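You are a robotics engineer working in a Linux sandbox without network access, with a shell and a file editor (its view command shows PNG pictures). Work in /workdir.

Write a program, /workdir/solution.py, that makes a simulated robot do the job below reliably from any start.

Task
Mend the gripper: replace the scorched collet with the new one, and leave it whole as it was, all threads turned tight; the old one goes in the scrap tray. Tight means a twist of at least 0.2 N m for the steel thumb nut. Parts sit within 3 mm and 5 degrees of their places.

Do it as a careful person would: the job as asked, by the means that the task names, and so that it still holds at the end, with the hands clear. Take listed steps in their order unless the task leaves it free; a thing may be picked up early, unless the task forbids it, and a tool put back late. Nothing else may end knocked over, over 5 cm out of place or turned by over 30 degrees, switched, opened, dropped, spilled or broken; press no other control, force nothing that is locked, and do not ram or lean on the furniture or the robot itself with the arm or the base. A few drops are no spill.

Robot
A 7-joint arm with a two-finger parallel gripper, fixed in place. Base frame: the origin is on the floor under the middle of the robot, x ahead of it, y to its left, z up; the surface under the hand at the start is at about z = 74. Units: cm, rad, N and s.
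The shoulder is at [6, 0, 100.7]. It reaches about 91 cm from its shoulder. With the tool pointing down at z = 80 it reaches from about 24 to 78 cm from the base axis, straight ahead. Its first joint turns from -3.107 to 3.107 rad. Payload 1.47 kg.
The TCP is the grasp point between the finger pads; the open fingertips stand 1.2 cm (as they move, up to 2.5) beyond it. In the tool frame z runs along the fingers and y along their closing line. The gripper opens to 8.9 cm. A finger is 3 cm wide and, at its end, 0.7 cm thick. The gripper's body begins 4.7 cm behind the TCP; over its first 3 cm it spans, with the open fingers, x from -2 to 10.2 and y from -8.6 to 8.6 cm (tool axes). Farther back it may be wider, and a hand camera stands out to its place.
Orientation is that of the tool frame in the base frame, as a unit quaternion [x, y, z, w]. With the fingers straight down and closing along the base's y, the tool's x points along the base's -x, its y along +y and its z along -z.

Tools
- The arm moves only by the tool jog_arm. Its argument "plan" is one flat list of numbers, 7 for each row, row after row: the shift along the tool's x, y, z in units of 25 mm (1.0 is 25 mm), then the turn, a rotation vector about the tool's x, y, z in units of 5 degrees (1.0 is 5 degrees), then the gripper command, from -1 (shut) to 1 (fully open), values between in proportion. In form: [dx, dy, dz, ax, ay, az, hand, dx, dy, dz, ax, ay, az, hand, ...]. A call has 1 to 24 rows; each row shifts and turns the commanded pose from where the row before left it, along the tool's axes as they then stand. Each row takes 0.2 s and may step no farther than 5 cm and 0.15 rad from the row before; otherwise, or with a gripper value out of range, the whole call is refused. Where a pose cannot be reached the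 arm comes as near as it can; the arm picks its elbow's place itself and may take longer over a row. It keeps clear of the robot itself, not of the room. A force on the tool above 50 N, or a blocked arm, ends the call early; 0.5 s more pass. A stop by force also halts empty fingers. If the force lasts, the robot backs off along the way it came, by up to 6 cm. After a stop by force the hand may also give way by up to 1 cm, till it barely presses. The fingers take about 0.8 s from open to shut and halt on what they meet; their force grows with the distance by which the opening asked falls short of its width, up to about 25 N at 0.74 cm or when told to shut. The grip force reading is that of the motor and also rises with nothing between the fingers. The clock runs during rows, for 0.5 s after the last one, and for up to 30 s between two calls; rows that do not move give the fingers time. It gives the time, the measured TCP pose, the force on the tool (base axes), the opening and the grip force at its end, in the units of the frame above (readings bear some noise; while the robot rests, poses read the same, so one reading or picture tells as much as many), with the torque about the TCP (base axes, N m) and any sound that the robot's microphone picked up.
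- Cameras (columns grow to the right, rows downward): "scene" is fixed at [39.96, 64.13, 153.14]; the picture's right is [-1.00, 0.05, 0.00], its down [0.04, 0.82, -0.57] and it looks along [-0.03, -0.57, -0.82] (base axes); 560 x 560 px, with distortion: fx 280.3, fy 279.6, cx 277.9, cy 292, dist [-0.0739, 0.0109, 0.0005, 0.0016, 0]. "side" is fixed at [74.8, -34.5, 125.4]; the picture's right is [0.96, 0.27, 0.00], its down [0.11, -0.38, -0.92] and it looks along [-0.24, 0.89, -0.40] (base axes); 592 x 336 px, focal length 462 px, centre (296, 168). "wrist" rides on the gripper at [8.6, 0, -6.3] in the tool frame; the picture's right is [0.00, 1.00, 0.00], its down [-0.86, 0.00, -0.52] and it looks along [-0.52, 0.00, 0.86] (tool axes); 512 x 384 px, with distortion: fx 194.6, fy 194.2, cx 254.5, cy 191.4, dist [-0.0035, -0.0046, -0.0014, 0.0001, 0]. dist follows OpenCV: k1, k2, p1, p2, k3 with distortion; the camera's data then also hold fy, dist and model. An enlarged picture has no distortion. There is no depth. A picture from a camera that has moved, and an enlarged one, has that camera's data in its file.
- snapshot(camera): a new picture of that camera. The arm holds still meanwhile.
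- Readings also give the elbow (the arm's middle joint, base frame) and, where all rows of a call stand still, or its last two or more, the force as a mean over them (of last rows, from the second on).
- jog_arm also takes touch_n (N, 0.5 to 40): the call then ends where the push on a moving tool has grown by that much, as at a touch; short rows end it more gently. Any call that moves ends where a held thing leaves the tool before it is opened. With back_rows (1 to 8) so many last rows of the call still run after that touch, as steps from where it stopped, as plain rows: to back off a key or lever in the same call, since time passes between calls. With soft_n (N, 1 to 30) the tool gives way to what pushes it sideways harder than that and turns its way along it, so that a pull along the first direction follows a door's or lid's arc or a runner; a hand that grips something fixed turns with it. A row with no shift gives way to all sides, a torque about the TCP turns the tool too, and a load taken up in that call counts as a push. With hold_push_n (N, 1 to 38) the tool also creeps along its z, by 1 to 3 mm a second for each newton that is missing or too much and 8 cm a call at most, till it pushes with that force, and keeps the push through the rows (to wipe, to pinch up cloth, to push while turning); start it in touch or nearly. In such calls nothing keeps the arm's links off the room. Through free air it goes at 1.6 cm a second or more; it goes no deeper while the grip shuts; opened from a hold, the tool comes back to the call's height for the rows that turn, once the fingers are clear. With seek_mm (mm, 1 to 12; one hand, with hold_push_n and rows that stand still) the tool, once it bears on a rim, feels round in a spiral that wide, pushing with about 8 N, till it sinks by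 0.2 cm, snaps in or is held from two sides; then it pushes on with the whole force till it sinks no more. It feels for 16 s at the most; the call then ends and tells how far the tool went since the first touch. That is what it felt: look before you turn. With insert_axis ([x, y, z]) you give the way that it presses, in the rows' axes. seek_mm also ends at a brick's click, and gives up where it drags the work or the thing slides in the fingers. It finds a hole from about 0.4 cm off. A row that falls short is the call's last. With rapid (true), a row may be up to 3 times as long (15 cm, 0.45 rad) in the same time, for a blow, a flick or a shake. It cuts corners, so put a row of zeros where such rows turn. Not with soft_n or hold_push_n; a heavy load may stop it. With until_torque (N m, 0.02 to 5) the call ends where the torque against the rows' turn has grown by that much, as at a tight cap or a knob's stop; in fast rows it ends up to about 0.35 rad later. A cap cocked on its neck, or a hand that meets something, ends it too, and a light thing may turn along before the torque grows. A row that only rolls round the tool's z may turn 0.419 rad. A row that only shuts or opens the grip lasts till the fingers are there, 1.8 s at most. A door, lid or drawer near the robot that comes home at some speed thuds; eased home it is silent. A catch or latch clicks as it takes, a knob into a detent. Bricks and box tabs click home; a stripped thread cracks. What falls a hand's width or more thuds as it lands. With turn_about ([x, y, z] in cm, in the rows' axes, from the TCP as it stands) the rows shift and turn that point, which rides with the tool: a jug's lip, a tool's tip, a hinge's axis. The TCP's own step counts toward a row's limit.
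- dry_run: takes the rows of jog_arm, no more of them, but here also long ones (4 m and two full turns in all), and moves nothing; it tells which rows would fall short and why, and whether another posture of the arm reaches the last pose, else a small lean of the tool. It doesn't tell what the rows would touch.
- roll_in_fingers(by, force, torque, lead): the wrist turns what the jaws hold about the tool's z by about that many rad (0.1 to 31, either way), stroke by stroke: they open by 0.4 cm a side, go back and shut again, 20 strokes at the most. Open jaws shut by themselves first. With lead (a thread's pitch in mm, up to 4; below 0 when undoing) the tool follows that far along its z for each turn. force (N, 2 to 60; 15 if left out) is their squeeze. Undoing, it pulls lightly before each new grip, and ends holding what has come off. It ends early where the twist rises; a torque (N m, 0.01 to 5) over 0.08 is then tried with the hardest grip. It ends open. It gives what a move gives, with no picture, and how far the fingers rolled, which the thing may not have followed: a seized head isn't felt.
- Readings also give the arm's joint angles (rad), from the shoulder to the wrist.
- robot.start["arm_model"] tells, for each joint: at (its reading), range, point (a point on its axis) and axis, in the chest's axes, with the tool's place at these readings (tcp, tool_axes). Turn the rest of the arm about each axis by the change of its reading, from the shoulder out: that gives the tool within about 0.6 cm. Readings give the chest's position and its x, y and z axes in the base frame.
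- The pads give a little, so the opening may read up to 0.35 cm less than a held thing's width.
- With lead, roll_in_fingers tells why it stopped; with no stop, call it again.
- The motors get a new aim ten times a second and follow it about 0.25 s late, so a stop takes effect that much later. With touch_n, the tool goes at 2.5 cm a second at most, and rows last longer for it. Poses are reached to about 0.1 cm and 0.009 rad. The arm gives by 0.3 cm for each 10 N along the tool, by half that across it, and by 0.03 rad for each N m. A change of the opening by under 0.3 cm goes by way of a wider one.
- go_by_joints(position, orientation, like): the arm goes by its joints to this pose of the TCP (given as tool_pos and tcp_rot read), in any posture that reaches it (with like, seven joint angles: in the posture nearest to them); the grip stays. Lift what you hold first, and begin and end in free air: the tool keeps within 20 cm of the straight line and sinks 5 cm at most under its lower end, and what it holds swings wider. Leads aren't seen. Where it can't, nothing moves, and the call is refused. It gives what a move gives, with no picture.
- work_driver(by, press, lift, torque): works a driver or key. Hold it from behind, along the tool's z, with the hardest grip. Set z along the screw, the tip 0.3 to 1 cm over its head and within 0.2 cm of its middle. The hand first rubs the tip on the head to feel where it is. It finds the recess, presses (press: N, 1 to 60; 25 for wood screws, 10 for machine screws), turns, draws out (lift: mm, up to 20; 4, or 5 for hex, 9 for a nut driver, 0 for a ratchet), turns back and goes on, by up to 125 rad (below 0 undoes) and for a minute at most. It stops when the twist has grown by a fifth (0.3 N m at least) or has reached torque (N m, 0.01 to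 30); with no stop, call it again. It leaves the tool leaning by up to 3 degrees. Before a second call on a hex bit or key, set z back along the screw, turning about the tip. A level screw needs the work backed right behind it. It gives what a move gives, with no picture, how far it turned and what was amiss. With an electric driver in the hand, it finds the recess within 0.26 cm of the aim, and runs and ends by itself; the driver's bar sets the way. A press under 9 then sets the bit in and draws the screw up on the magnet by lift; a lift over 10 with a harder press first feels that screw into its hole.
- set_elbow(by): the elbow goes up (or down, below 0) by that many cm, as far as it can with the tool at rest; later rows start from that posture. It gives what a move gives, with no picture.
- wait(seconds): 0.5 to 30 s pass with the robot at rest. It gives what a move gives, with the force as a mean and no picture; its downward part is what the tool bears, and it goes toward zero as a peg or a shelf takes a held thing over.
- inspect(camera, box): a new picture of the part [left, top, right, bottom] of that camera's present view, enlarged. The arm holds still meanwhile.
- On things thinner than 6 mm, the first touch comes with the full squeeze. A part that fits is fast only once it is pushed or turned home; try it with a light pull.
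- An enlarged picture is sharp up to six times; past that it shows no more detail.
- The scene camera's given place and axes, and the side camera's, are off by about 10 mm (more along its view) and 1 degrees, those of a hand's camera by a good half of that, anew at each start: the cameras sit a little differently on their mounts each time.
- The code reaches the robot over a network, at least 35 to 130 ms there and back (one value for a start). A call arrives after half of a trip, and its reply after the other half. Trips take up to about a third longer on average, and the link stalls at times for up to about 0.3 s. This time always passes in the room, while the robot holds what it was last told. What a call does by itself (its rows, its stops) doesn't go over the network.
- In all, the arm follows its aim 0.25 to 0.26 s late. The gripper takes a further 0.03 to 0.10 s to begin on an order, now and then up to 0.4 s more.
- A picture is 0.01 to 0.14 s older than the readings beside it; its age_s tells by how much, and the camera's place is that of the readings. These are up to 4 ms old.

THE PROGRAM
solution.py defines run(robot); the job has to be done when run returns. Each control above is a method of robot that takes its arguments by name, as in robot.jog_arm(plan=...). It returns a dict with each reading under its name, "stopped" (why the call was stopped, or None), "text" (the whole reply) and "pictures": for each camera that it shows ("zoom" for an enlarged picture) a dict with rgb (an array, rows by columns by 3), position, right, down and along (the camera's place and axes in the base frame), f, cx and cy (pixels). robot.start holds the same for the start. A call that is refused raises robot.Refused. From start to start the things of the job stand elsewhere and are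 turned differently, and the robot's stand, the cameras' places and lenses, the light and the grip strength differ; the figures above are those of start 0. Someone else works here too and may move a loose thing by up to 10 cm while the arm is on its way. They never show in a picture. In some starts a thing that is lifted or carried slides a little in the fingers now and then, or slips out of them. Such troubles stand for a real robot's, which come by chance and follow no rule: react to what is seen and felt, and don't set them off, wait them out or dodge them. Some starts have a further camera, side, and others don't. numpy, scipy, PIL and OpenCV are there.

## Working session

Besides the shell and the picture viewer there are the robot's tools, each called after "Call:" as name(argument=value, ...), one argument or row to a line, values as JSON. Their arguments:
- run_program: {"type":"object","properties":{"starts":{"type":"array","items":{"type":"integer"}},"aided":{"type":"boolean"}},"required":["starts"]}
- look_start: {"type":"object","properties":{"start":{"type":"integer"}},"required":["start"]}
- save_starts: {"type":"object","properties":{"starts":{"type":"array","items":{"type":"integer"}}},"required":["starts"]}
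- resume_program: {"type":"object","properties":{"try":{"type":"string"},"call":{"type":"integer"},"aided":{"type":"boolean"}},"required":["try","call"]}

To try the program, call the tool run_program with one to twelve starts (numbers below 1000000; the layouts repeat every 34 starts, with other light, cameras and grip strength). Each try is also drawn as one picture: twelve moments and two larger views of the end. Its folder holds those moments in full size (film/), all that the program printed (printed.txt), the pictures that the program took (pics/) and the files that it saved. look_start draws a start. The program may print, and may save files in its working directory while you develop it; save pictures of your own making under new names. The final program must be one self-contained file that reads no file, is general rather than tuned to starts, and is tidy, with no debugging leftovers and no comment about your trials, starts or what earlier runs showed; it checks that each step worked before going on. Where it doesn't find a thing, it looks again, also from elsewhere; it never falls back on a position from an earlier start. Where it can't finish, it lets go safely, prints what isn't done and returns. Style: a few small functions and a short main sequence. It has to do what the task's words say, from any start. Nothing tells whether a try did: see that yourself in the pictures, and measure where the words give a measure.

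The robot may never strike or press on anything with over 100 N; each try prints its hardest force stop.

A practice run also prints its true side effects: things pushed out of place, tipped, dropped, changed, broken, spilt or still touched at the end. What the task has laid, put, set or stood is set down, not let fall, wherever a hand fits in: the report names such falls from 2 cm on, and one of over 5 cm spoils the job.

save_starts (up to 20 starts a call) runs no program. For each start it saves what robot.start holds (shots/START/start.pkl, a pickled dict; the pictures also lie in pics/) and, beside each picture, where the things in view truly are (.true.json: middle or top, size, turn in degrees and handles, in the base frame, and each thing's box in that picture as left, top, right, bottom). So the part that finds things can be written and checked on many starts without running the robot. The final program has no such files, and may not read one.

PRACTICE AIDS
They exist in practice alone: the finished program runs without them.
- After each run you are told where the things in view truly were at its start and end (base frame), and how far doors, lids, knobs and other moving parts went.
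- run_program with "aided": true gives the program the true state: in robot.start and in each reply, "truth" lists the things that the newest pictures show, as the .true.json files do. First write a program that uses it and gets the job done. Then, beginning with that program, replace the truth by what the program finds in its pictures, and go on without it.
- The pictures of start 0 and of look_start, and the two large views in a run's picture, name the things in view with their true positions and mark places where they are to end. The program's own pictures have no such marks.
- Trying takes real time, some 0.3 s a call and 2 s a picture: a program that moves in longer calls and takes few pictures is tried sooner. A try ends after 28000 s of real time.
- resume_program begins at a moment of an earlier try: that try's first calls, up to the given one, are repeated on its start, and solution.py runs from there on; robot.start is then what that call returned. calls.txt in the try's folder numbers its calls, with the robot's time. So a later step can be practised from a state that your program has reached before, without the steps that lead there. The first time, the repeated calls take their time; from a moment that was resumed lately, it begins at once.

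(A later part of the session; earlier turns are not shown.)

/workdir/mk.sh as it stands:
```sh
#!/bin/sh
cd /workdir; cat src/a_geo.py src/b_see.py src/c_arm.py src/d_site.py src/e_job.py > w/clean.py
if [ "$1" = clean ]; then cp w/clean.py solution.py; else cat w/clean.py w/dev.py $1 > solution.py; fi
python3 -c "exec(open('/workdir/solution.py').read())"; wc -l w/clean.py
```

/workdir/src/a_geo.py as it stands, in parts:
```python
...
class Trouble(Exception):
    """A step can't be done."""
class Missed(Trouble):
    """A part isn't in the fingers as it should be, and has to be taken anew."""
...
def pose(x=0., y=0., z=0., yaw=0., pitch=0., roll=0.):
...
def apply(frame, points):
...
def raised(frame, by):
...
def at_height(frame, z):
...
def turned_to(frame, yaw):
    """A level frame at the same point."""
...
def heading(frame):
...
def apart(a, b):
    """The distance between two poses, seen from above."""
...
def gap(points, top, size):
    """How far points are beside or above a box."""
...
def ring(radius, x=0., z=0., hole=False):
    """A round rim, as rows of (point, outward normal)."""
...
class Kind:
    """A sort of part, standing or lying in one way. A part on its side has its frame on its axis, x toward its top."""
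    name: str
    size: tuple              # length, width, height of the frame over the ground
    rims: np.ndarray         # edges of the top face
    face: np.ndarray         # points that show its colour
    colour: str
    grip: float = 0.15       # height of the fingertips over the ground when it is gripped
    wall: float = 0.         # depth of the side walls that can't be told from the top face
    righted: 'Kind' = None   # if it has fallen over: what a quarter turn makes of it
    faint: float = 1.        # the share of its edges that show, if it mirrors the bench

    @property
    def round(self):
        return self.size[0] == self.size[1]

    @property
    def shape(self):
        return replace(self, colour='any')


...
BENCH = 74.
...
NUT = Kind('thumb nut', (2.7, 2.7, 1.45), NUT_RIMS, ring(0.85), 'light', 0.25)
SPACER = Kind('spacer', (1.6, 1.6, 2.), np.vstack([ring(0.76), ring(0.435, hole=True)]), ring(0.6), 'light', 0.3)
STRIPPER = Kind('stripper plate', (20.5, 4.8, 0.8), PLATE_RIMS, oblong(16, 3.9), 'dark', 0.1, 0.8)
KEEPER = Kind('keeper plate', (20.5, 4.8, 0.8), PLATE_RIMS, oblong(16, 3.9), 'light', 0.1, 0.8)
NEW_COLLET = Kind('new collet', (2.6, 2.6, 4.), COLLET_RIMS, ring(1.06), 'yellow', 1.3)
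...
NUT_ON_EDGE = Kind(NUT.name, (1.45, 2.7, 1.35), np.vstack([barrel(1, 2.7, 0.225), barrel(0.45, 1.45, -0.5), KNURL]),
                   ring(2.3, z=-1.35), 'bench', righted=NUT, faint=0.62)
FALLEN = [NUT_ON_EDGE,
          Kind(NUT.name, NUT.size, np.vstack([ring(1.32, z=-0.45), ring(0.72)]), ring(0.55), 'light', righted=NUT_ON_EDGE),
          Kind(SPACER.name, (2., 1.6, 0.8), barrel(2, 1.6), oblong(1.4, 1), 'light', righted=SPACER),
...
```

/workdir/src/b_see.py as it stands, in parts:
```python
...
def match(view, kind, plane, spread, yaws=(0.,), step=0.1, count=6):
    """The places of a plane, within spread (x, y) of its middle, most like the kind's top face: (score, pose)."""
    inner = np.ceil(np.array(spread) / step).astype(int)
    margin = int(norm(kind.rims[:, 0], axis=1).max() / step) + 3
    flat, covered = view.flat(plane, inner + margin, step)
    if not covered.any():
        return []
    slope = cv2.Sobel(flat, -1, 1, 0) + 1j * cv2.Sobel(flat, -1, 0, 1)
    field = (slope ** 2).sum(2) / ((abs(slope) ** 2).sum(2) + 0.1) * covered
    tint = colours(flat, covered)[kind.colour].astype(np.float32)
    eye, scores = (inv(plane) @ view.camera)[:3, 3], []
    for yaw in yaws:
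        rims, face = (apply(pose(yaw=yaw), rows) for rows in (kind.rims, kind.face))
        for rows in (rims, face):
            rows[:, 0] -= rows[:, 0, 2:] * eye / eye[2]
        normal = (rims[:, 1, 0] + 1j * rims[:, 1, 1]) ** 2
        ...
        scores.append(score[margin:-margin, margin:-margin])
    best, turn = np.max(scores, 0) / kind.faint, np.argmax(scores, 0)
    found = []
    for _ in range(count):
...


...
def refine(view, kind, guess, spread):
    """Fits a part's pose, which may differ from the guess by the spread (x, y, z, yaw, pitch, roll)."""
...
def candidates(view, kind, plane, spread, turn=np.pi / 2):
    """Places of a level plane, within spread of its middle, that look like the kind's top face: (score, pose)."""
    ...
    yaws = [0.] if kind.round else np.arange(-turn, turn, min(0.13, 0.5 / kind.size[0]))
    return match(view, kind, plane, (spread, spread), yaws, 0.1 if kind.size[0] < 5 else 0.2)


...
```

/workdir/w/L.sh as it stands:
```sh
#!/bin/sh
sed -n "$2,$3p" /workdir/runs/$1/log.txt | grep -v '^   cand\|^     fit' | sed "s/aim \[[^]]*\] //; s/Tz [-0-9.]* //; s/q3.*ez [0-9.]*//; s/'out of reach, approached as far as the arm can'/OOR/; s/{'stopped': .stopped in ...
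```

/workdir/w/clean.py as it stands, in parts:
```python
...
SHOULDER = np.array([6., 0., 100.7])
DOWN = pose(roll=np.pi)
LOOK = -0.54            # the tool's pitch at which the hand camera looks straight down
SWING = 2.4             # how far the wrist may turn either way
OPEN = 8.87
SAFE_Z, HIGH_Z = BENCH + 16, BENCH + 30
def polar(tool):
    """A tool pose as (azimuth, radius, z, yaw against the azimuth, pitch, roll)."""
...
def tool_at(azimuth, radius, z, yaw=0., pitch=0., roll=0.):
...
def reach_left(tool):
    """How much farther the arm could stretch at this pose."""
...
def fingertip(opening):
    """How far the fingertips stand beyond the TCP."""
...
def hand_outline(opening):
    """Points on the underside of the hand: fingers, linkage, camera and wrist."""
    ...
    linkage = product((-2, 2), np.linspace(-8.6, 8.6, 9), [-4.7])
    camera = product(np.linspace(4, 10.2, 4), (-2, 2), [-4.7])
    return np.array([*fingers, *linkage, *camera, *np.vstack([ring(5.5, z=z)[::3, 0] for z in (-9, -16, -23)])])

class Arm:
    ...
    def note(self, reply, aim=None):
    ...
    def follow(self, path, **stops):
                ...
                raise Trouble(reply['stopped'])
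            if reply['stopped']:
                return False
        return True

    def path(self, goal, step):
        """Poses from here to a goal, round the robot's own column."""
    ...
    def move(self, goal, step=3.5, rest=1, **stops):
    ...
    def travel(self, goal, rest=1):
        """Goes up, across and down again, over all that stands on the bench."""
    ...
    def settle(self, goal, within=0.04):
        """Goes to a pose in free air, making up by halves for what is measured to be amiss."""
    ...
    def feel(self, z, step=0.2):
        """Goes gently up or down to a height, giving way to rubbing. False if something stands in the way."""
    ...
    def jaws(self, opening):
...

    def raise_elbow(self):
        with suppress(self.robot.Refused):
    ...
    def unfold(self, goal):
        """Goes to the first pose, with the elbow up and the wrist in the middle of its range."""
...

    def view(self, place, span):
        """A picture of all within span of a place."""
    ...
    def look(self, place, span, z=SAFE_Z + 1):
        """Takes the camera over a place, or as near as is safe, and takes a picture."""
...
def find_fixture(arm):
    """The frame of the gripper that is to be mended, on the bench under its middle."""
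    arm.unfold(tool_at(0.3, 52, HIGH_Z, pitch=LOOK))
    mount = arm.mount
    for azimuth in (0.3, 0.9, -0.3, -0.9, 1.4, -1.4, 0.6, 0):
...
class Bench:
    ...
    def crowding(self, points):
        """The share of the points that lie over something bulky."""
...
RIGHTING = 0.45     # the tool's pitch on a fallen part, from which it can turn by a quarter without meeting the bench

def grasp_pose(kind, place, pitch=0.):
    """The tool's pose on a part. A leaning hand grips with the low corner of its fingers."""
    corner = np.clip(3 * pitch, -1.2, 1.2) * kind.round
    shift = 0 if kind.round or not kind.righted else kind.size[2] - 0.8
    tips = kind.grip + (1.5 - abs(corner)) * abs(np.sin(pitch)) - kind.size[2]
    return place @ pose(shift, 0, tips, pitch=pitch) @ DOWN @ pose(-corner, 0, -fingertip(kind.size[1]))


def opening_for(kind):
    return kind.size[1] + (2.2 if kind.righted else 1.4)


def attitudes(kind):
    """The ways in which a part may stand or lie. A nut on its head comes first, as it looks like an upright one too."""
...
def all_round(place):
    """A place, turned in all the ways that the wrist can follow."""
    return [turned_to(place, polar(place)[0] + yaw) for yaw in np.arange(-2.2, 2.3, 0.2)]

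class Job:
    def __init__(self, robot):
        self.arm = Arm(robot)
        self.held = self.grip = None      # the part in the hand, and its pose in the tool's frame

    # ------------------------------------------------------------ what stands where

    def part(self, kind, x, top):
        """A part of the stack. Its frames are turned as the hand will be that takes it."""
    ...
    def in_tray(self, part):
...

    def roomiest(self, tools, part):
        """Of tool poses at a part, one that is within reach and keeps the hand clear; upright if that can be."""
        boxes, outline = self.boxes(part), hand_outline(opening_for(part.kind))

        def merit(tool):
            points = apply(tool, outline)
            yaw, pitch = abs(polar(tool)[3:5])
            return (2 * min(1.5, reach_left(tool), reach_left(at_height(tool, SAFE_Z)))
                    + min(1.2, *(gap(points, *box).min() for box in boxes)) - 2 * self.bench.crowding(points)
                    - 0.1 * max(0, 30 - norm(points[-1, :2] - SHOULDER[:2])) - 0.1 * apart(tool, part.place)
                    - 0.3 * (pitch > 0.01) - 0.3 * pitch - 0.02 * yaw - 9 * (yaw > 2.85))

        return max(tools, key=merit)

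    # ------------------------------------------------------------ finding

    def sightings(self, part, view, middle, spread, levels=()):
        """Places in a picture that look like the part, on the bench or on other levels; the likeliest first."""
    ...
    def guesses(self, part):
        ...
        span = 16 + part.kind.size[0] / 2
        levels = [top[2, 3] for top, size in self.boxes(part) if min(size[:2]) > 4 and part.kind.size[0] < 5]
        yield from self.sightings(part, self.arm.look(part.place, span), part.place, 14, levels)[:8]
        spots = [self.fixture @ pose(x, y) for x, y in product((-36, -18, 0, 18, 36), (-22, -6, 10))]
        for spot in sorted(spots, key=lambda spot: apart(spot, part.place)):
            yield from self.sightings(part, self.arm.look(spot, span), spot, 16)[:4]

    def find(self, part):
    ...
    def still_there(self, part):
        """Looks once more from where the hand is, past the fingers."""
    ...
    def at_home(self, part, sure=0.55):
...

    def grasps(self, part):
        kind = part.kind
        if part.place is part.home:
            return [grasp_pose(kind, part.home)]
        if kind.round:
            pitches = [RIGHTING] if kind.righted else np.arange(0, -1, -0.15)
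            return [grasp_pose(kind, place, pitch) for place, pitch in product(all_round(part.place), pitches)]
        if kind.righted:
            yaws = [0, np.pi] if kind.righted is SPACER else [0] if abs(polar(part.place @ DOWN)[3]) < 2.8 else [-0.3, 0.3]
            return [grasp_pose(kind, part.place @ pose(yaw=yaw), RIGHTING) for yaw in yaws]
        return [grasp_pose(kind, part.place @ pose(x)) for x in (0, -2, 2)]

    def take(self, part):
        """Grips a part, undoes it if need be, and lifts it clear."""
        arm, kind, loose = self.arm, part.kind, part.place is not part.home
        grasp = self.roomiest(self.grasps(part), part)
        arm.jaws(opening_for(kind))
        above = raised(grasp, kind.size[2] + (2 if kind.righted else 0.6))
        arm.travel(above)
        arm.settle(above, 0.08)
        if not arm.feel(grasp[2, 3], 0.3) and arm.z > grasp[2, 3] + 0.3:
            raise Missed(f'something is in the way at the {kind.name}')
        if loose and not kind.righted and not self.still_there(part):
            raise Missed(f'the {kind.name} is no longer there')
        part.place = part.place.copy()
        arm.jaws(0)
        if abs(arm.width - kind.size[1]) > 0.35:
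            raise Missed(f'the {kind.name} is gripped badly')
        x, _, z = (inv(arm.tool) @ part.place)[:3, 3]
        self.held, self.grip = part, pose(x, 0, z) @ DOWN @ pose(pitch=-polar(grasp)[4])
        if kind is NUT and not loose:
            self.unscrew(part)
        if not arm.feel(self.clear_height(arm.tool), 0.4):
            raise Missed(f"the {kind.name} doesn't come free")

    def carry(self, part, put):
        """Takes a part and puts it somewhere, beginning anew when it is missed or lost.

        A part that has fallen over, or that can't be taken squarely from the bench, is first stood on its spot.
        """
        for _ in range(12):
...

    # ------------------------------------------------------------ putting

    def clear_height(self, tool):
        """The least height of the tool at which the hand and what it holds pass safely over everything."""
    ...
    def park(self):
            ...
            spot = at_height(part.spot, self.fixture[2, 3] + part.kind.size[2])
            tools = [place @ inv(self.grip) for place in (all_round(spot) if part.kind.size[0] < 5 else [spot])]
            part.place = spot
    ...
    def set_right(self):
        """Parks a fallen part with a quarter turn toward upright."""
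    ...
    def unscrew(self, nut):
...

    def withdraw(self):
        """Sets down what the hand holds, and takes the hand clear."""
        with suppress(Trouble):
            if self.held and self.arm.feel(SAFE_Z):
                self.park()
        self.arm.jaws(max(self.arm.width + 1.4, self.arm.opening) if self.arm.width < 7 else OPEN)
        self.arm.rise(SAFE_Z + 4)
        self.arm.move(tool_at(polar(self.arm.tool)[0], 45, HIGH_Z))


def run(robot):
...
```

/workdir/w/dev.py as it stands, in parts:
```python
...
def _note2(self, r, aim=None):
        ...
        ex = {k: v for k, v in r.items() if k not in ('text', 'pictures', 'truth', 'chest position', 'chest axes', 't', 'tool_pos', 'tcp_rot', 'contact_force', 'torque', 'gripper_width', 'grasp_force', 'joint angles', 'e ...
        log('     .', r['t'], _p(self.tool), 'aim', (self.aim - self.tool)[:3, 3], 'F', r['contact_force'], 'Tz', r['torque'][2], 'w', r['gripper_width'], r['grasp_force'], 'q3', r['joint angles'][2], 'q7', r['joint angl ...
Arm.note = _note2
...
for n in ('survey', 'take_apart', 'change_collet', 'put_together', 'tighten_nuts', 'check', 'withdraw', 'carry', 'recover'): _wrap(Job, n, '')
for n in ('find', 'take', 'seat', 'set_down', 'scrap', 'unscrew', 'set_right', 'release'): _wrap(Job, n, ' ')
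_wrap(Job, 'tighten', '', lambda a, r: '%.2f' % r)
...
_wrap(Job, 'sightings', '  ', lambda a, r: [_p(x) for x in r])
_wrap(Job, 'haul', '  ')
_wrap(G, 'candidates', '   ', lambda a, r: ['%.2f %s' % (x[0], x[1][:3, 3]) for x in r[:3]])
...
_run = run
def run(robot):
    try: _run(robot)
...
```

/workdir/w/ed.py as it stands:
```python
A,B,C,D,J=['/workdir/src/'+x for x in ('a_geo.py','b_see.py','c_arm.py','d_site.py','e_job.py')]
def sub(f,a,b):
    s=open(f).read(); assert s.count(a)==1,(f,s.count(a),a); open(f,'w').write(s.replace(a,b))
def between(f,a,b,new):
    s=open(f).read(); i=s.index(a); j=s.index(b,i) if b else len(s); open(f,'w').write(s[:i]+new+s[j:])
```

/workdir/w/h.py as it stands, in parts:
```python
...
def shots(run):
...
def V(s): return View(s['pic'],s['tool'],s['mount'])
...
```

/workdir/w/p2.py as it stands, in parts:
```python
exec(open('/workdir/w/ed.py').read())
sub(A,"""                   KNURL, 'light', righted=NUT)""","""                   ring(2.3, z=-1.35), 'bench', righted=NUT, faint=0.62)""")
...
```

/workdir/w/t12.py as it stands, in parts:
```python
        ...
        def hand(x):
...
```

```bash
cd /workdir && for r in 30 31; do echo == $r; grep -n "TAKE\|CARRY\|FIND\|roomiest\|RAISED\|out of reach" runs/023_start$r/log.txt | sed "s/aim \[[^]]*\] //; s/Tz [-0-9.]* //; s/F \[[^]]*\]//" | grep -v "q3 -\?0\.[0-2].*out of reach" | cut -c1-210 | tail -42; done
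```

```text
== 30
918: FIND 1046.6 thumb nut
928: TAKE 1051.2 thumb nut
929:  roomiest  thumb nut -> [46.86 20.06 76.76][26.1  0.  -0. ] polar [ 0.46 45.51 76.76  0.    0.   -0.  ] reach 27.0 (0.2s)
1008:CARRY 1157.1 thumb nut seat
1009:     . 1158.0 [50.73 49.   89.75][-90.    0.1   0.1]  w 4.12 0.0 q3 -0.333 q7 2.285 ez 118.39 {'out of reach, approached as far as the arm can': 'row 1'}
1010: FIND 1158.0 thumb nut
1020: TAKE 1163.2 thumb nut
1021:  roomiest  thumb nut -> [38.28 28.35 76.76][41.3  0.  -0. ] polar [ 0.72 42.96 76.76  0.    0.   -0.  ] reach 29.5 (0.2s)
1043:  HAUL RAISED Missed('the fingers are empty')
1044: SEAT RAISED Missed('the fingers are empty')
1049:     . 1192.7 [58.83 32.35 89.94][170.    0.    0.2]  w 4.11 0.0 q3 -0.377 q7 -2.55 ez 122.1 {'out of reach, approached as far as the arm can': 'row 1'}
1050: FIND 1192.7 thumb nut
1095: TAKE 1222.1 thumb nut
1096:  roomiest  thumb nut -> [56.57 30.14 77.18][ 42.3 -34.4  -0. ] polar [ 0.54 58.87 77.18  0.2  -0.6  -0.  ] reach 25.3 (0.2s)
1111:  roomiest  thumb nut -> [37.82 27.98 77.2 ][ 41.3 -34.4  -0. ] polar [ 0.72 42.37 77.2   0.   -0.6  -0.  ] reach 41.5 (0.0s)
1124:     . 1252.9 [37.76 27.82 90.  ][ 41.2 -34.4   0.2]  w 4.09 0.0 q3 -0.808 q7 -2.417 ez 130.31 {'out of reach, approached as far as the arm can': 'row 1'}
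1125: FIND 1252.9 thumb nut
1135: TAKE 1254.7 thumb nut
1136:  roomiest  thumb nut -> [38.15 28.15 76.76][41.2  0.  -0. ] polar [ 0.72 42.73 76.76  0.    0.   -0.  ] reach 29.8 (0.2s)
1154:     . 1274.5 [43.79 29.19 81.24][84.5 -0.1 -0.2]  w 2.66 28.2 q3 -1.485 q7 -3.06 ez 102.74 {'out of reach, approached as far as the arm can': 'row 7 (row 7: joint 1, 6, 7 at its end (1 is at the shoulder)
1155:     . 1275.8 [43.57 29.16 85.32][83.8 -0.1 -0.4]  w 2.66 27.8 q3 -1.478 q7 -3.06 ez 106.1 {'out of reach, approached as far as the arm can': 'row 3 (row 3: joint 1, 6, 7 at its end (1 is at the shoulder);
1156:     . 1276.5 [43.56 29.16 85.3 ][84.  -0.1 -0.2]  w 2.66 27.6 q3 -1.478 q7 -3.06 ez 106.1 {'out of reach, approached as far as the arm can': 'row 1 (row 1: joint 1, 6, 7 at its end (1 is at the shoulder);
1161:     . 1277.8 [43.46 29.21 85.29][84.5  0.1 -0.8]  w 2.66 28.0 q3 -1.482 q7 -3.06 ez 106.1 {'out of reach, approached as far as the arm can': 'row 1 (row 1: joint 1, 6, 7 at its end (1 is at the shoulder);
1162:     . 1278.7 [43.52 29.3  85.29][84.3 -0.4 -1. ]  w 2.66 28.3 q3 -1.48 q7 -3.056 ez 106.24 {'out of reach, approached as far as the arm can': 'row 1 (row 1: joint 1, 6, 7 at its end (1 is at the shoulder)
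1163:     . 1279.5 [43.41 29.36 85.36][85.1 -0.4 -1. ]  w 2.66 28.2 q3 -1.478 q7 -3.063 ez 105.87 {'out of reach, approached as far as the arm can': 'row 1 (row 1: joint 1, 6, 7 at its end (1 is at the shoulder
1164:     . 1280.3 [43.42 29.35 85.36][85.1 -0.4 -1. ]  w 2.66 27.5 q3 -1.478 q7 -3.063 ez 105.87 {'out of reach, approached as far as the arm can': 'row 1 (row 1: joint 1, 6, 7 at its end (1 is at the shoulder
1165:     . 1281.1 [43.35 29.43 85.29][85.5 -0.2 -1.5]  w 2.66 28.0 q3 -1.482 q7 -3.063 ez 105.95 {'out of reach, approached as far as the arm can': 'row 1 (row 1: joint 1, 6, 7 at its end (1 is at the shoulder
1166:     . 1281.9 [43.35 29.43 85.3 ][85.5 -0.2 -1.5]  w 2.66 28.4 q3 -1.482 q7 -3.063 ez 105.95 {'out of reach, approached as far as the arm can': 'row 1 (row 1: joint 1, 6, 7 at its end (1 is at the shoulder
1167:     . 1282.7 [43.39 29.51 85.27][85.6 -0.7 -1.6]  w 2.66 27.8 q3 -1.48 q7 -3.06 ez 106.11 {'out of reach, approached as far as the arm can': 'row 1 (row 1: joint 1, 6, 7 at its end (1 is at the shoulder);
1168:     . 1283.6 [43.27 29.56 85.27][86.  -0.7 -1.6]  w 2.66 27.9 q3 -1.478 q7 -3.065 ez 106.11 {'out of reach, approached as far as the arm can': 'row 1 (row 1: joint 1, 6, 7 at its end (1 is at the shoulder
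1169:     . 1284.4 [43.28 29.57 85.25][86.  -0.6 -2.1]  w 2.66 28.0 q3 -1.47 q7 -3.058 ez 105.61 {'out of reach, approached as far as the arm can': 'row 1 (row 1: joint 1, 6, 7 at its end (1 is at the shoulder)
1170:     . 1285.2 [43.2  29.61 85.23][86.5 -0.4 -2.1]  w 2.66 27.8 q3 -1.47 q7 -3.063 ez 105.61 {'out of reach, approached as far as the arm can': 'row 1 (row 1: joint 1, 6, 7 at its end (1 is at the shoulder)
1171:     . 1286.0 [43.25 29.7  85.2 ][86.5 -1.  -2.3]  w 2.66 27.5 q3 -1.466 q7 -3.06 ez 105.72 {'out of reach, approached as far as the arm can': 'row 1 (row 1: joint 1, 6, 7 at its end (1 is at the shoulder)
1172:     . 1286.8 [43.24 29.71 85.2 ][86.5 -1.  -2.3]  w 2.66 28.0 q3 -1.468 q7 -3.06 ez 105.72 {'out of reach, approached as far as the arm can': 'row 1 (row 1: joint 1, 6, 7 at its end (1 is at the shoulder)
1177:   STROKE RAISED Refused('row 1 steps farther than a row can; nothing moved')
1178: RUN_DOWN RAISED Refused('row 1 steps farther than a row can; nothing moved')
1179: SEAT RAISED Refused('row 1 steps farther than a row can; nothing moved')
1180:CARRY RAISED Refused('row 1 steps farther than a row can; nothing moved')
1181:PUT_TOGETHER RAISED Refused('row 1 steps farther than a row can; nothing moved')
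1183:     . 1292.8 [43.03 29.68 87.84][86.5 -0.7 -2.8]  w 4.1 0.1 q3 -1.45 q7 -3.063 ez 107.29 {'out of reach, approached as far as the arm can': 'row 7 (row 7: joint 1, 6, 7 at its end (1 is at the shoulder); 
1185:  roomiest  thumb nut -> [38.19 28.29 76.66][41.3 -0.   0. ] polar [ 0.72 42.85 76.66  0.   -0.    0.  ] reach 29.6 (0.0s)
1200:     . 1311.0 [39.06 29.01 99.44][41.4 -0.2  0.2]  w 5.48 0.1 q3 -1.491 q7 -2.363 ez 117.02 {'out of reach, approached as far as the arm can': 'row 2 (row 2: joint 1, 6 at its end (1 is at the shoulder); s
== 31
331: TAKE 368.2 thumb nut
332:  roomiest  thumb nut -> [50.59 41.87 87.87][43.2  0.  -0. ] polar [ 0.75 61.17 87.87  0.    0.   -0.  ] reach 10.0 (0.2s)
334:     . 370.3 [46.53 38.41 90.52][ 42.9 -20.2  -4.7]  w 4.03 0.0 q3 3.067 q7 -3.018 ez 122.75 {'out of reach, approached as far as the arm can': 'row 1 (row 1: joint 3, 5, 7 at its end (1 is at the shoulder)
335:     . 371.1 [46.84 38.85 90.42][ 43.1 -17.6  -5.5]  w 4.03 0.0 q3 3.067 q7 -3.021 ez 121.34 {'out of reach, approached as far as the arm can': 'row 1 (row 1: joint 3, 5, 7 at its end (1 is at the shoulder)
336:     . 371.9 [47.39 39.47 90.38][ 42.9 -15.3  -6.3]  w 4.03 0.1 q3 3.067 q7 -3.018 ez 119.23 {'out of reach, approached as far as the arm can': 'row 1 (row 1: joint 3, 5, 7 at its end (1 is at the shoulder)
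337:     . 372.7 [48.01 39.62 90.17][ 44.5 -12.8  -7. ]  w 4.03 0.0 q3 3.077 q7 -3.056 ez 117.48 {'out of reach, approached as far as the arm can': 'row 1 (row 1: joint 3, 5, 7 at its end (1 is at the shoulder)
338:     . 373.5 [48.23 40.   90.18][ 43.8 -11.   -7.5]  w 4.03 0.1 q3 3.075 q7 -3.051 ez 115.23 {'out of reach, approached as far as the arm can': 'row 1 (row 1: joint 3, 5, 7 at its end (1 is at the shoulder)
339:     . 374.3 [48.35 40.07 90.19][ 44.  -10.5  -7.6]  w 4.03 0.0 q3 3.077 q7 -3.054 ez 114.56 {'out of reach, approached as far as the arm can': 'row 1 (row 1: joint 3, 5, 7 at its end (1 is at the shoulder)
340:     . 375.0 [48.4  40.17 90.21][ 44.  -10.   -7.7]  w 4.03 0.0 q3 3.079 q7 -3.058 ez 113.85 {'out of reach, approached as far as the arm can': 'row 1 (row 1: joint 3, 5, 7 at its end (1 is at the shoulder)
341:     . 375.8 [48.47 40.26 90.11][43.5 -9.5 -7.8]  w 4.03 0.1 q3 3.077 q7 -3.053 ez 113.06 {'out of reach, approached as far as the arm can': 'row 1 (row 1: joint 3, 5, 7 at its end (1 is at the shoulder); s
342:     . 376.6 [48.55 40.35 90.06][43.5 -9.  -7.8]  w 4.03 0.1 q3 3.079 q7 -3.056 ez 112.43 {'out of reach, approached as far as the arm can': 'row 1 (row 1: joint 3, 5, 7 at its end (1 is at the shoulder); s
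343:     . 377.4 [48.48 40.43 90.06][43.6 -8.6 -8.3]  w 4.03 0.1 q3 3.075 q7 -3.053 ez 111.31 {'out of reach, approached as far as the arm can': 'row 1 (row 1: joint 3, 5, 7 at its end (1 is at the shoulder); s
344:     . 378.2 [48.54 40.47 89.98][43.6 -8.5 -8.4]  w 4.03 0.1 q3 3.077 q7 -3.054 ez 111.16 {'out of reach, approached as far as the arm can': 'row 1 (row 1: joint 3, 5, 7 at its end (1 is at the shoulder); s
345:     . 379.0 [48.57 40.5  90.03][43.  -8.1 -8.3]  w 4.03 0.1 q3 3.077 q7 -3.049 ez 109.94 {'out of reach, approached as far as the arm can': 'row 1 (row 1: joint 3, 5, 7 at its end (1 is at the shoulder); s
346:     . 379.7 [48.55 40.49 89.98][43.1 -8.1 -8.3]  w 4.03 0.0 q3 3.077 q7 -3.051 ez 109.94 {'out of reach, approached as far as the arm can': 'row 1 (row 1: joint 3, 5, 7 at its end (1 is at the shoulder); s
355: TAKE RAISED Missed('the thumb nut is no longer there')
360:     . 385.9 [48.41 40.5  89.77][43.1 -8.1 -8.3]  w 4.03 0.1 q3 3.077 q7 -3.046 ez 110.51 {'out of reach, approached as far as the arm can': 'row 1'}
361: FIND 385.9 thumb nut
362:     . 387.1 [46.63 38.48 90.5 ][ 43.1 -19.6  -5. ]  w 4.03 0.1 q3 3.068 q7 -3.023 ez 122.44 {'out of reach, approached as far as the arm can': 'row 3 (row 3: joint 3, 5, 7 at its end (1 is at the shoulder)
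371: TAKE 387.1 thumb nut
372:  roomiest  thumb nut -> [50.63 42.11 87.87][43.3  0.  -0. ] polar [ 0.76 61.36 87.87  0.    0.   -0.  ] reach 9.8 (0.2s)
374:     . 389.4 [47.33 38.79 90.47][ 44.5 -16.5  -6.2]  w 4.03 0.0 q3 3.074 q7 -3.049 ez 120.62 {'out of reach, approached as far as the arm can': 'row 1 (row 1: joint 3, 5, 7 at its end (1 is at the shoulder)
375:     . 390.3 [47.79 39.33 90.31][ 44.3 -14.   -6.7]  w 4.03 0.0 q3 3.075 q7 -3.053 ez 118.44 {'out of reach, approached as far as the arm can': 'row 1 (row 1: joint 3, 5, 7 at its end (1 is at the shoulder)
376:     . 391.2 [48.11 39.75 90.17][ 44.  -12.   -7.2]  w 4.03 0.0 q3 3.075 q7 -3.053 ez 116.75 {'out of reach, approached as far as the arm can': 'row 1 (row 1: joint 3, 5, 7 at its end (1 is at the shoulder)
377:     . 392.2 [48.39 40.17 90.03][ 43.8 -10.2  -7.6]  w 4.03 0.0 q3 3.077 q7 -3.053 ez 114.27 {'out of reach, approached as far as the arm can': 'row 1 (row 1: joint 3, 5, 7 at its end (1 is at the shoulder)
378:     . 393.0 [48.45 40.28 90.07][43.8 -9.7 -7.6]  w 4.03 0.0 q3 3.079 q7 -3.056 ez 113.58 {'out of reach, approached as far as the arm can': 'row 1 (row 1: joint 3, 5, 7 at its end (1 is at the shoulder); s
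379:     . 393.7 [48.42 40.35 90.01][43.8 -9.2 -7.7]  w 4.03 0.1 q3 3.081 q7 -3.058 ez 112.72 {'out of reach, approached as far as the arm can': 'row 1 (row 1: joint 3, 5, 7 at its end (1 is at the shoulder); s
380:     . 394.7 [48.54 40.36 89.99][43.4 -8.9 -8. ]  w 4.03 0.0 q3 3.075 q7 -3.051 ez 112.35 {'out of reach, approached as far as the arm can': 'row 1 (row 1: joint 3, 5, 7 at its end (1 is at the shoulder); s
381:     . 395.6 [48.53 40.53 89.93][43.5 -8.5 -8. ]  w 4.03 0.1 q3 3.079 q7 -3.056 ez 110.84 {'out of reach, approached as far as the arm can': 'row 1 (row 1: joint 3, 5, 7 at its end (1 is at the shoulder); s
382:     . 396.4 [48.52 40.55 89.97][43.5 -8.5 -8. ]  w 4.03 0.0 q3 3.079 q7 -3.056 ez 110.84 {'out of reach, approached as far as the arm can': 'row 1 (row 1: joint 3, 5, 7 at its end (1 is at the shoulder); s
383:     . 397.2 [48.62 40.64 89.94][43.5 -8.  -8. ]  w 4.03 0.0 q3 3.081 q7 -3.063 ez 109.24 {'out of reach, approached as far as the arm can': 'row 1 (row 1: joint 3, 5, 7 at its end (1 is at the shoulder); s
384:     . 398.0 [48.61 40.64 89.91][43.5 -8.  -8. ]  w 4.03 0.0 q3 3.081 q7 -3.063 ez 109.24 {'out of reach, approached as far as the arm can': 'row 1 (row 1: joint 3, 5, 7 at its end (1 is at the shoulder); s
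385:     . 398.8 [48.57 40.67 89.83][43.1 -8.1 -8.4]  w 4.03 0.0 q3 3.075 q7 -3.053 ez 109.01 {'out of reach, approached as far as the arm can': 'row 1 (row 1: joint 3, 5, 7 at its end (1 is at the shoulder); s
386:     . 399.6 [48.56 40.66 89.83][43.2 -8.  -8.2]  w 4.03 0.0 q3 3.075 q7 -3.053 ez 109.01 {'out of reach, approached as far as the arm can': 'row 1 (row 1: joint 3, 5, 7 at its end (1 is at the shoulder); s
395: TAKE RAISED Missed('the fingers are empty')
400:     . 407.7 [48.23 40.65 90.16][43.2 -7.8 -8.4]  w 4.08 0.1 q3 3.075 q7 -3.049 ez 109.88 {'out of reach, approached as far as the arm can': 'row 1'}
401: FIND 407.7 thumb nut
402:     . 408.9 [46.29 38.48 90.72][ 43.4 -22.6  -4.2]  w 4.08 0.0 q3 3.067 q7 -3.026 ez 123.59 {'out of reach, approached as far as the arm can': 'row 3 (row 3: joint 3, 5, 7 at its end (1 is at the shoulder)
415:     . 410.4 [45.91 38.09 90.82][ 43.3 -24.9  -4. ]  w 4.08 0.1 q3 3.058 q7 -3.014 ez 124.74 {'out of reach, approached as far as the arm can': 'row 1 (row 1: joint 3, 5, 7 at its end (1 is at the shoulder)
1296: FIND RAISED Trouble("the thumb nut can't be found")
1297:CARRY RAISED Trouble("the thumb nut can't be found")
1298:TAKE_APART RAISED Trouble("the thumb nut can't be found")
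```

```bash
cd /workdir && grep -h "out of reach" runs/022_*/log.txt | grep -v "'row 1'}" | sed "s/F \[[^]]*\]//" | cut -c1-220 | head -20; echo; grep -h "candidates .* plate .* 2.0 0.1" runs/02[123]_*/log.txt | sed "s/.*candidates \([a-z]*\) .*-> \['\([-0-9.]*\) .*/\1 \2/" | sort | uniq -c | awk '{printf "%s:%s(%s) ",$2,$3,$1}'; echo; cat > w/e5.py <<'E'
exec(open('/workdir/w/h.py').read())
import collections
R=collections.defaultdict(list)
for d in sorted(glob.glob('/workdir/runs/02[23]_start*')):
    run=d.split('/')[-1]
    for i,s in enumerate(shots(run)):
        if 'find' not in s['tag']: continue
        for t in s['truth']:
            if 'plate' in t['name'] and 'centre' in t and norm(np.array(t['centre'][:2])-s['place'][:2,3])<4 and t['centre'][2]<75 and s['place'][2,3]<75:
                k=KEEPER if 'keeper' in t['name'] else STRIPPER; v=V(s)
                p=pose(*t['centre'][:2],74.8,np.radians(t['yaw'])); p=refine(v,k,candidates(v,k,p,0.6,0.05)[0][1],[.3,.3,.02,.03,0,0])[0]
                R[k.name].append((round(float(match(v,k,p,(0,0),count=1)[0][0]),2),round(float(max(match(v,k,p@pose(x),(0.3,0.1),count=1)[0][0] for x in (-3.6,3.6))),2)))
for k in R: print(k,sorted(R[k]))
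E
python3 w/e5.py
```

```text
keeper:0.18(1) keeper:0.70(1) keeper:0.73(1) keeper:0.89(2) keeper:0.90(6) keeper:0.91(4) keeper:0.92(5) keeper:0.93(3) keeper:0.94(2) keeper:0.95(1) keeper:0.98(5) keeper:0.99(1) stripper:0.35(2) stripper:0.43(1) stripper:0.66(1) stripper:0.68(1) stripper:0.78(1) stripper:0.82(1) stripper:0.83(1) stripper:0.84(2) stripper:0.85(2) stripper:0.86(3) stripper:0.87(3) stripper:0.88(5) stripper:0.89(5) stripper:0.90(7) stripper:0.91(3) 
keeper plate [(0.84, 0.69), (0.85, 0.69), (0.86, 0.68), (0.86, 0.71), (0.87, 0.69), (0.88, 0.68), (0.88, 0.69), (0.88, 0.69), (0.89, 0.7), (0.89, 0.7), (0.89, 0.7), (0.89, 0.71), (0.9, 0.69), (0.9, 0.7), (0.9, 0.7), (0.9, 0.71), (0.91, 0.71), (0.96, 0.71), (0.96, 0.72), (0.98, 0.72), (0.99, 0.73)]
stripper plate [(0.84, 0.66), (0.84, 0.67), (0.85, 0.67), (0.86, 0.67), (0.86, 0.67), (0.86, 0.67), (0.86, 0.68), (0.86, 0.68), (0.86, 0.68), (0.87, 0.65), (0.87, 0.68), (0.87, 0.7), (0.88, 0.68), (0.88, 0.68), (0.89, 0.67), (0.9, 0.69), (0.9, 0.69), (0.9, 0.7), (0.91, 0.68), (0.91, 0.69), (0.93, 0.68), (0.93, 0.7)]
```

```bash
cd /workdir && grep -h "candidates .* plate .* 0.[25] 0.1" runs/02[123]_*/log.txt | sed "s/.*candidates \([a-z]*\) .* \(0.[25]\) 0.1 -> \['\([-0-9.]*\) .*/\2 \1 \3/" | sort | uniq -c | awk '{printf "%s/%s:%s(%s) ",$2,$3,$4,$1}'; echo; cat > w/p3.py <<'E'
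exec(open('/workdir/w/ed.py').read())
sub(A,"    faint: float = 1.        # the share of its edges that show, if it mirrors the bench\n","    par: float = 1.          # how well it must match to be believed, against other parts\n")
sub(A,"faint=0.62","par=0.62")
sub(B,"kind.faint","kind.par")
sub(A,"'dark', 0.1, 0.8)","'dark', 0.1, 0.8, par=1.1)")
sub(A,"'light', 0.1, 0.8)","'light', 0.1, 0.8, par=1.1)")
sub(A,"ring(0.55), 'light', righted=NUT_ON_EDGE)","ring(0.55), 'light', 0.1,\n               righted=NUT_ON_EDGE)")
sub(A,'''    @property
    def shape(self):''','''    @property
    def small(self):
        return self.size[0] < 5

    @property
    def shape(self):''')
sub(B,"0.1 if kind.size[0] < 5 else 0.2","0.1 if kind.small else 0.2")
# arm
sub(C,"camera = product(np.linspace(4, 10.2, 4), (-2, 2), [-4.7])","camera = product(np.linspace(4, 10.2, 4), (-2, 2), (-4.7, -7.7))")
sub(C,'''            if reply['stopped']:
                return False
''','''            if reply['stopped']:
                return False
            if self.aim is self.tool:
                raise Missed("the arm doesn't get there")
''')
between(C,"    def raise_elbow(self):","    def view(self",'''    def unwind(self):
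        """Goes high over the bench, and there brings the elbow up and the wrist to the middle of its range."""
        azimuth, radius, z, yaw, pitch, _ = polar(self.tool)
        with suppress(Missed):
            self.move(tool_at(azimuth, min(radius, 52), max(z, HIGH_Z), np.clip(yaw, -2.2, 2.2), pitch))
        goal = tool_at(np.clip(azimuth, -1, 1), 48, HIGH_Z, pitch=LOOK)
        with suppress(self.robot.Refused):
            self.note(self.robot.go_by_joints(position=goal[:3, 3].tolist(), like=[polar(goal)[0], .2, 0, 1.2, 0, 1.2, 0],
                                              orientation=Rotation.from_matrix(goal[:3, :3]).as_quat().tolist()))

''')
sub(D,"    arm.unfold(tool_at(0.3, 52, HIGH_Z, pitch=LOOK))\n","    arm.unwind()\n")
# job
between(J,"def grasp_pose(","def attitudes(",'''def grasp_pose(kind, place, pitch=0.):
    """The tool's pose on a part. A hand that leans back grips with the low corner of its fingers."""
    corner = np.clip(3 * pitch, -1.2, 0)
    shift = 0 if pitch < RIGHTING else -0.3 if kind.round else kind.size[2] - 0.8
    tips = kind.grip + (1.5 + corner) * abs(np.sin(pitch)) - kind.size[2]
    return place @ pose(shift, 0, tips, pitch=pitch) @ DOWN @ pose(-corner, 0, -fingertip(kind.size[1]))


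def opening_for(kind):
    return norm(kind.size[:2]) + 1.2 if kind.righted else kind.size[1] + 1.4


''')
sub(J,"np.arange(-2.2, 2.3, 0.2)","np.arange(-2.6, 2.7, 0.2)")
sub(J,'''        self.held = self.grip = None      # the part in the hand, and its pose in the tool's frame
''','''        self.held = self.grip = None      # the part in the hand, and its pose in the tool's frame
        self.tried = []                   # grasps that have failed since the last good one
''')
between(J,"    def roomiest(","    # ------------------------------------------------------------ finding",'''    def roomiest(self, tools, part):
        """Of tool poses at a part, one that is within reach, keeps the hand clear and hasn't just failed."""
        boxes, outline = self.boxes(part), hand_outline(opening_for(part.kind))

        def merit(tool):
            points = apply(tool, outline)
            yaw, pitch = polar(tool)[3:5]
            return (2 * min(1.5, reach_left(tool), reach_left(at_height(tool, SAFE_Z)))
                    + min(1.2, *(gap(points, *box).min() for box in boxes)) - 2 * self.bench.crowding(points)
                    - 0.1 * max(0, 30 - norm(points[-1, :2] - SHOULDER[:2])) - 0.1 * apart(tool, part.place)
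                    + (0.6 if pitch > 0.4 else 0.3 * (pitch - (pitch < -0.01)))
                    - np.interp(abs(yaw), [0, SWING, 2.8, 2.9], [0, 0.05, 0.4, 9])
                    - sum(1.5 * np.exp(-2 * norm(tool - other) ** 2) for other in self.tried))

        return max(tools, key=merit)

''')
sub(J,"if min(size[:2]) > 4 and part.kind.size[0] < 5]","if min(size[:2]) > 4 and part.kind.small]")
sub(J,"self.arm.look(part.place, span), part.place","self.arm.look(part.place, span, HIGH_Z), part.place")
sub(J,"self.arm.look(spot, span), spot","self.arm.look(spot, span, HIGH_Z), spot")
between(J,"    def grasps(","    # ------------------------------------------------------------ putting",'''    def grasps(self, part):
        """The tool poses in which a part may be gripped. Those that lean forward are for setting it right."""
        kind, place = part.kind, part.place
        if place is part.home:
            return [grasp_pose(kind, place)]
        if not kind.small:
            return [grasp_pose(kind, place @ pose(x)) for x in (0, -2, 2)]
        ways = list(product(all_round(place), np.arange(0, -1, -0.15)))
        if kind.righted:
            ends = [place, place @ pose(yaw=np.pi)] if kind.righted is SPACER else [place]
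            ways += product(all_round(place) if kind.round else ends, [RIGHTING])
        return [grasp_pose(kind, *way) for way in ways]

    def take(self, part):
        """Grips a part, undoes it if need be, and lifts it clear. Gives the pitch of the hand."""
        arm, kind, loose = self.arm, part.kind, part.place is not part.home
        grasp = self.roomiest(self.grasps(part), part)
        self.tried.append(grasp)
        pitch = polar(grasp)[4]
        askew = kind.righted and pitch < 0.4
        arm.jaws(opening_for(kind))
        above = raised(grasp, kind.size[2] + (2 if kind.righted else 0.6))
        arm.travel(above)
        arm.settle(above, 0.08)
        if not arm.feel(grasp[2, 3], 0.3) and arm.z > grasp[2, 3] + 0.3:
            raise Missed(f'something is in the way at the {kind.name}')
        if loose and not kind.righted and not self.still_there(part) and not kind.small:
            raise Missed(f'the {kind.name} is no longer there')
        arm.jaws(0)
        if abs(arm.width - kind.size[1]) > 0.35 and not askew:
            raise Missed(f'the {kind.name} is gripped badly')
        x, _, z = (inv(arm.tool) @ part.place)[:3, 3]
        yaw = heading(part.place) - heading(grasp) if askew else 0
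        self.held, self.grip = part, pose(x, 0, z) @ DOWN @ pose(pitch=-pitch) @ pose(yaw=yaw)
        if kind is NUT and not loose:
            self.unscrew(part)
        if not arm.feel(self.clear_height(arm.tool), 0.4):
            raise Missed(f"the {kind.name} doesn't come free")
        self.tried.clear()
        return pitch

    def carry(self, part, put):
        """Takes a part and puts it somewhere, beginning anew when it is missed or lost.

        A part that has fallen over, or that can't be taken squarely from the bench, is first stood on its spot.
        """
        for _ in range(16):
            try:
                self.arm.unwind()
                if part.place is not part.home:
                    self.find(part)
                if part is self.old and self.in_tray(part):
                    return
                on_bench = part.place[2, 3] < self.fixture[2, 3] + part.kind.size[2] + 0.2
                pitch = self.take(part)
                if pitch > 0.4:
                    self.set_right()
                elif part.kind.righted or put == self.seat and (pitch < -0.05 or not on_bench):
                    self.park()
                else:
                    return put()
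            except Missed:
                self.recover(part)
        raise Trouble(f"the {part.kind.name} couldn't be moved")

    def let_go(self):
        """Lowers what may still be between the fingers till it stands, opens them and lifts the hand."""
        arm = self.arm
        with suppress(Missed):
            if self.held:
                arm.jaws(0)
                arm.feel(BENCH, 0.3)
        self.held = None
        arm.jaws(min(max(arm.width, 2.7) + 1.4, OPEN))
        with suppress(Missed):
            arm.feel(max(arm.z, SAFE_Z), 0.5)

    def recover(self, part):
        """Frees the hand after a miss. A part that was missed or lost at its own place may still be there."""
        near_home = part.place is part.home
        if self.held:
            part.place = at_height(turned_to(self.arm.tool @ self.grip, heading(part.place)), part.place[2, 3])
            near_home = apart(part.place, part.home) < 4
        self.let_go()
        if near_home:
            self.arm.unwind()
            part.place = part.home if self.at_home(part, 0.33) else part.place.copy()

''')
sub(J,"if part.kind.size[0] < 5 else [spot]","if part.kind.small else [spot]")
between(J,"    def withdraw(","def run(",'''    def withdraw(self):
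        """Sets down what the hand holds, and takes the hand clear."""
        with suppress(Trouble):
            if self.held and self.arm.feel(SAFE_Z):
                self.park()
        self.let_go()
        self.arm.unwind()


''')
E
python3 w/p3.py && sed -i "s/'set_right', 'release')/'set_right', 'release', 'let_go')/; s/'q3', r\['joint angles'\]\[2\], 'q7'/'q3', r['joint angles'][2], 'q5', r['joint angles'][4], 'q7'/" w/dev.py && sed -i "s/^_wrap(Job, 'haul', '  ')/_wrap(Job, 'haul', '  '); _wrap(Arm, 'unwind', '  ')/" w/dev.py && ./mk.sh w/x3.py; cat w/inj.py
```

```text
0.2/keeper:0.78(1) 0.2/keeper:0.80(1) 0.2/stripper:0.45(1) 0.2/stripper:0.87(1) 0.2/stripper:0.88(3) 0.2/stripper:0.89(7) 0.2/stripper:0.90(10) 0.5/keeper:0.65(1) 0.5/keeper:0.69(1) 0.5/keeper:0.79(1) 0.5/keeper:0.80(2) 0.5/keeper:0.81(1) 0.5/keeper:0.82(1) 0.5/keeper:0.83(2) 0.5/keeper:0.89(1) 0.5/keeper:0.92(3) 0.5/keeper:0.93(1) 0.5/keeper:0.94(2) 0.5/keeper:0.95(2) 0.5/keeper:0.96(5) 0.5/keeper:0.97(5) 0.5/keeper:0.98(1) 0.5/stripper:0.73(1) 0.5/stripper:0.74(2) 0.5/stripper:0.77(2) 0.5/stripper:0.78(2) 0.5/stripper:0.79(2) 0.5/stripper:0.81(2) 0.5/stripper:0.82(1) 0.5/stripper:0.83(6) 0.5/stripper:0.84(1) 0.5/stripper:0.85(6) 0.5/stripper:0.86(4) 0.5/stripper:0.87(3) 0.5/stripper:0.88(1) 
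1027 w/clean.py
import glob,re,sys
for r in sorted(glob.glob('/workdir/runs/'+sys.argv[1]+'_*')):
    L=open(r+'/log.txt').read().split('\n')
    print('==',r.split('/')[-1],open(r+'/printed.txt').read().strip()[:110])
    for i,l in enumerate(L):
        if l.startswith('INJECT'):
            end=next((j for j in range(i+1,len(L)) if re.match(r'CARRY \d|WITHDRAW|INJECT',L[j])),len(L))
            seg=L[i:end]
            tr=next((x for x in seg if x.startswith('  recognise')),'')
            miss=[re.search(r"'(.*)'|\"(.*)\"",x).group(0)[1:22] for x in seg if x.startswith((' TAKE RAISED',' SEAT RAISED',' FIND RAISED')) and 'RAISED' in x]
            sh=next((x.split()[1] for x in seg if x.startswith('   shot')),'')
            print('  ',i,'shot',sh,l[7:],'|',tr[tr.find('ERR') if 'ERR' in tr else tr.find('truth'):-7][:95],'| looks',sum(x.startswith('   shot') for x in seg),[m for m in miss if 'fingers' not in m][:4],len(miss))
```

```bash
cd /workdir && cat > w/p4.py <<'E'
exec(open('/workdir/w/ed.py').read())
sub(J,"""        arm.jaws(min(max(arm.width, 2.7) + 1.4, OPEN))
""","""        arm.jaws(arm.opening or min(arm.width + 1.4, OPEN))
""")
E
python3 w/p4.py && ./mk.sh w/x3.py
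```

```text
1027 w/clean.py
```

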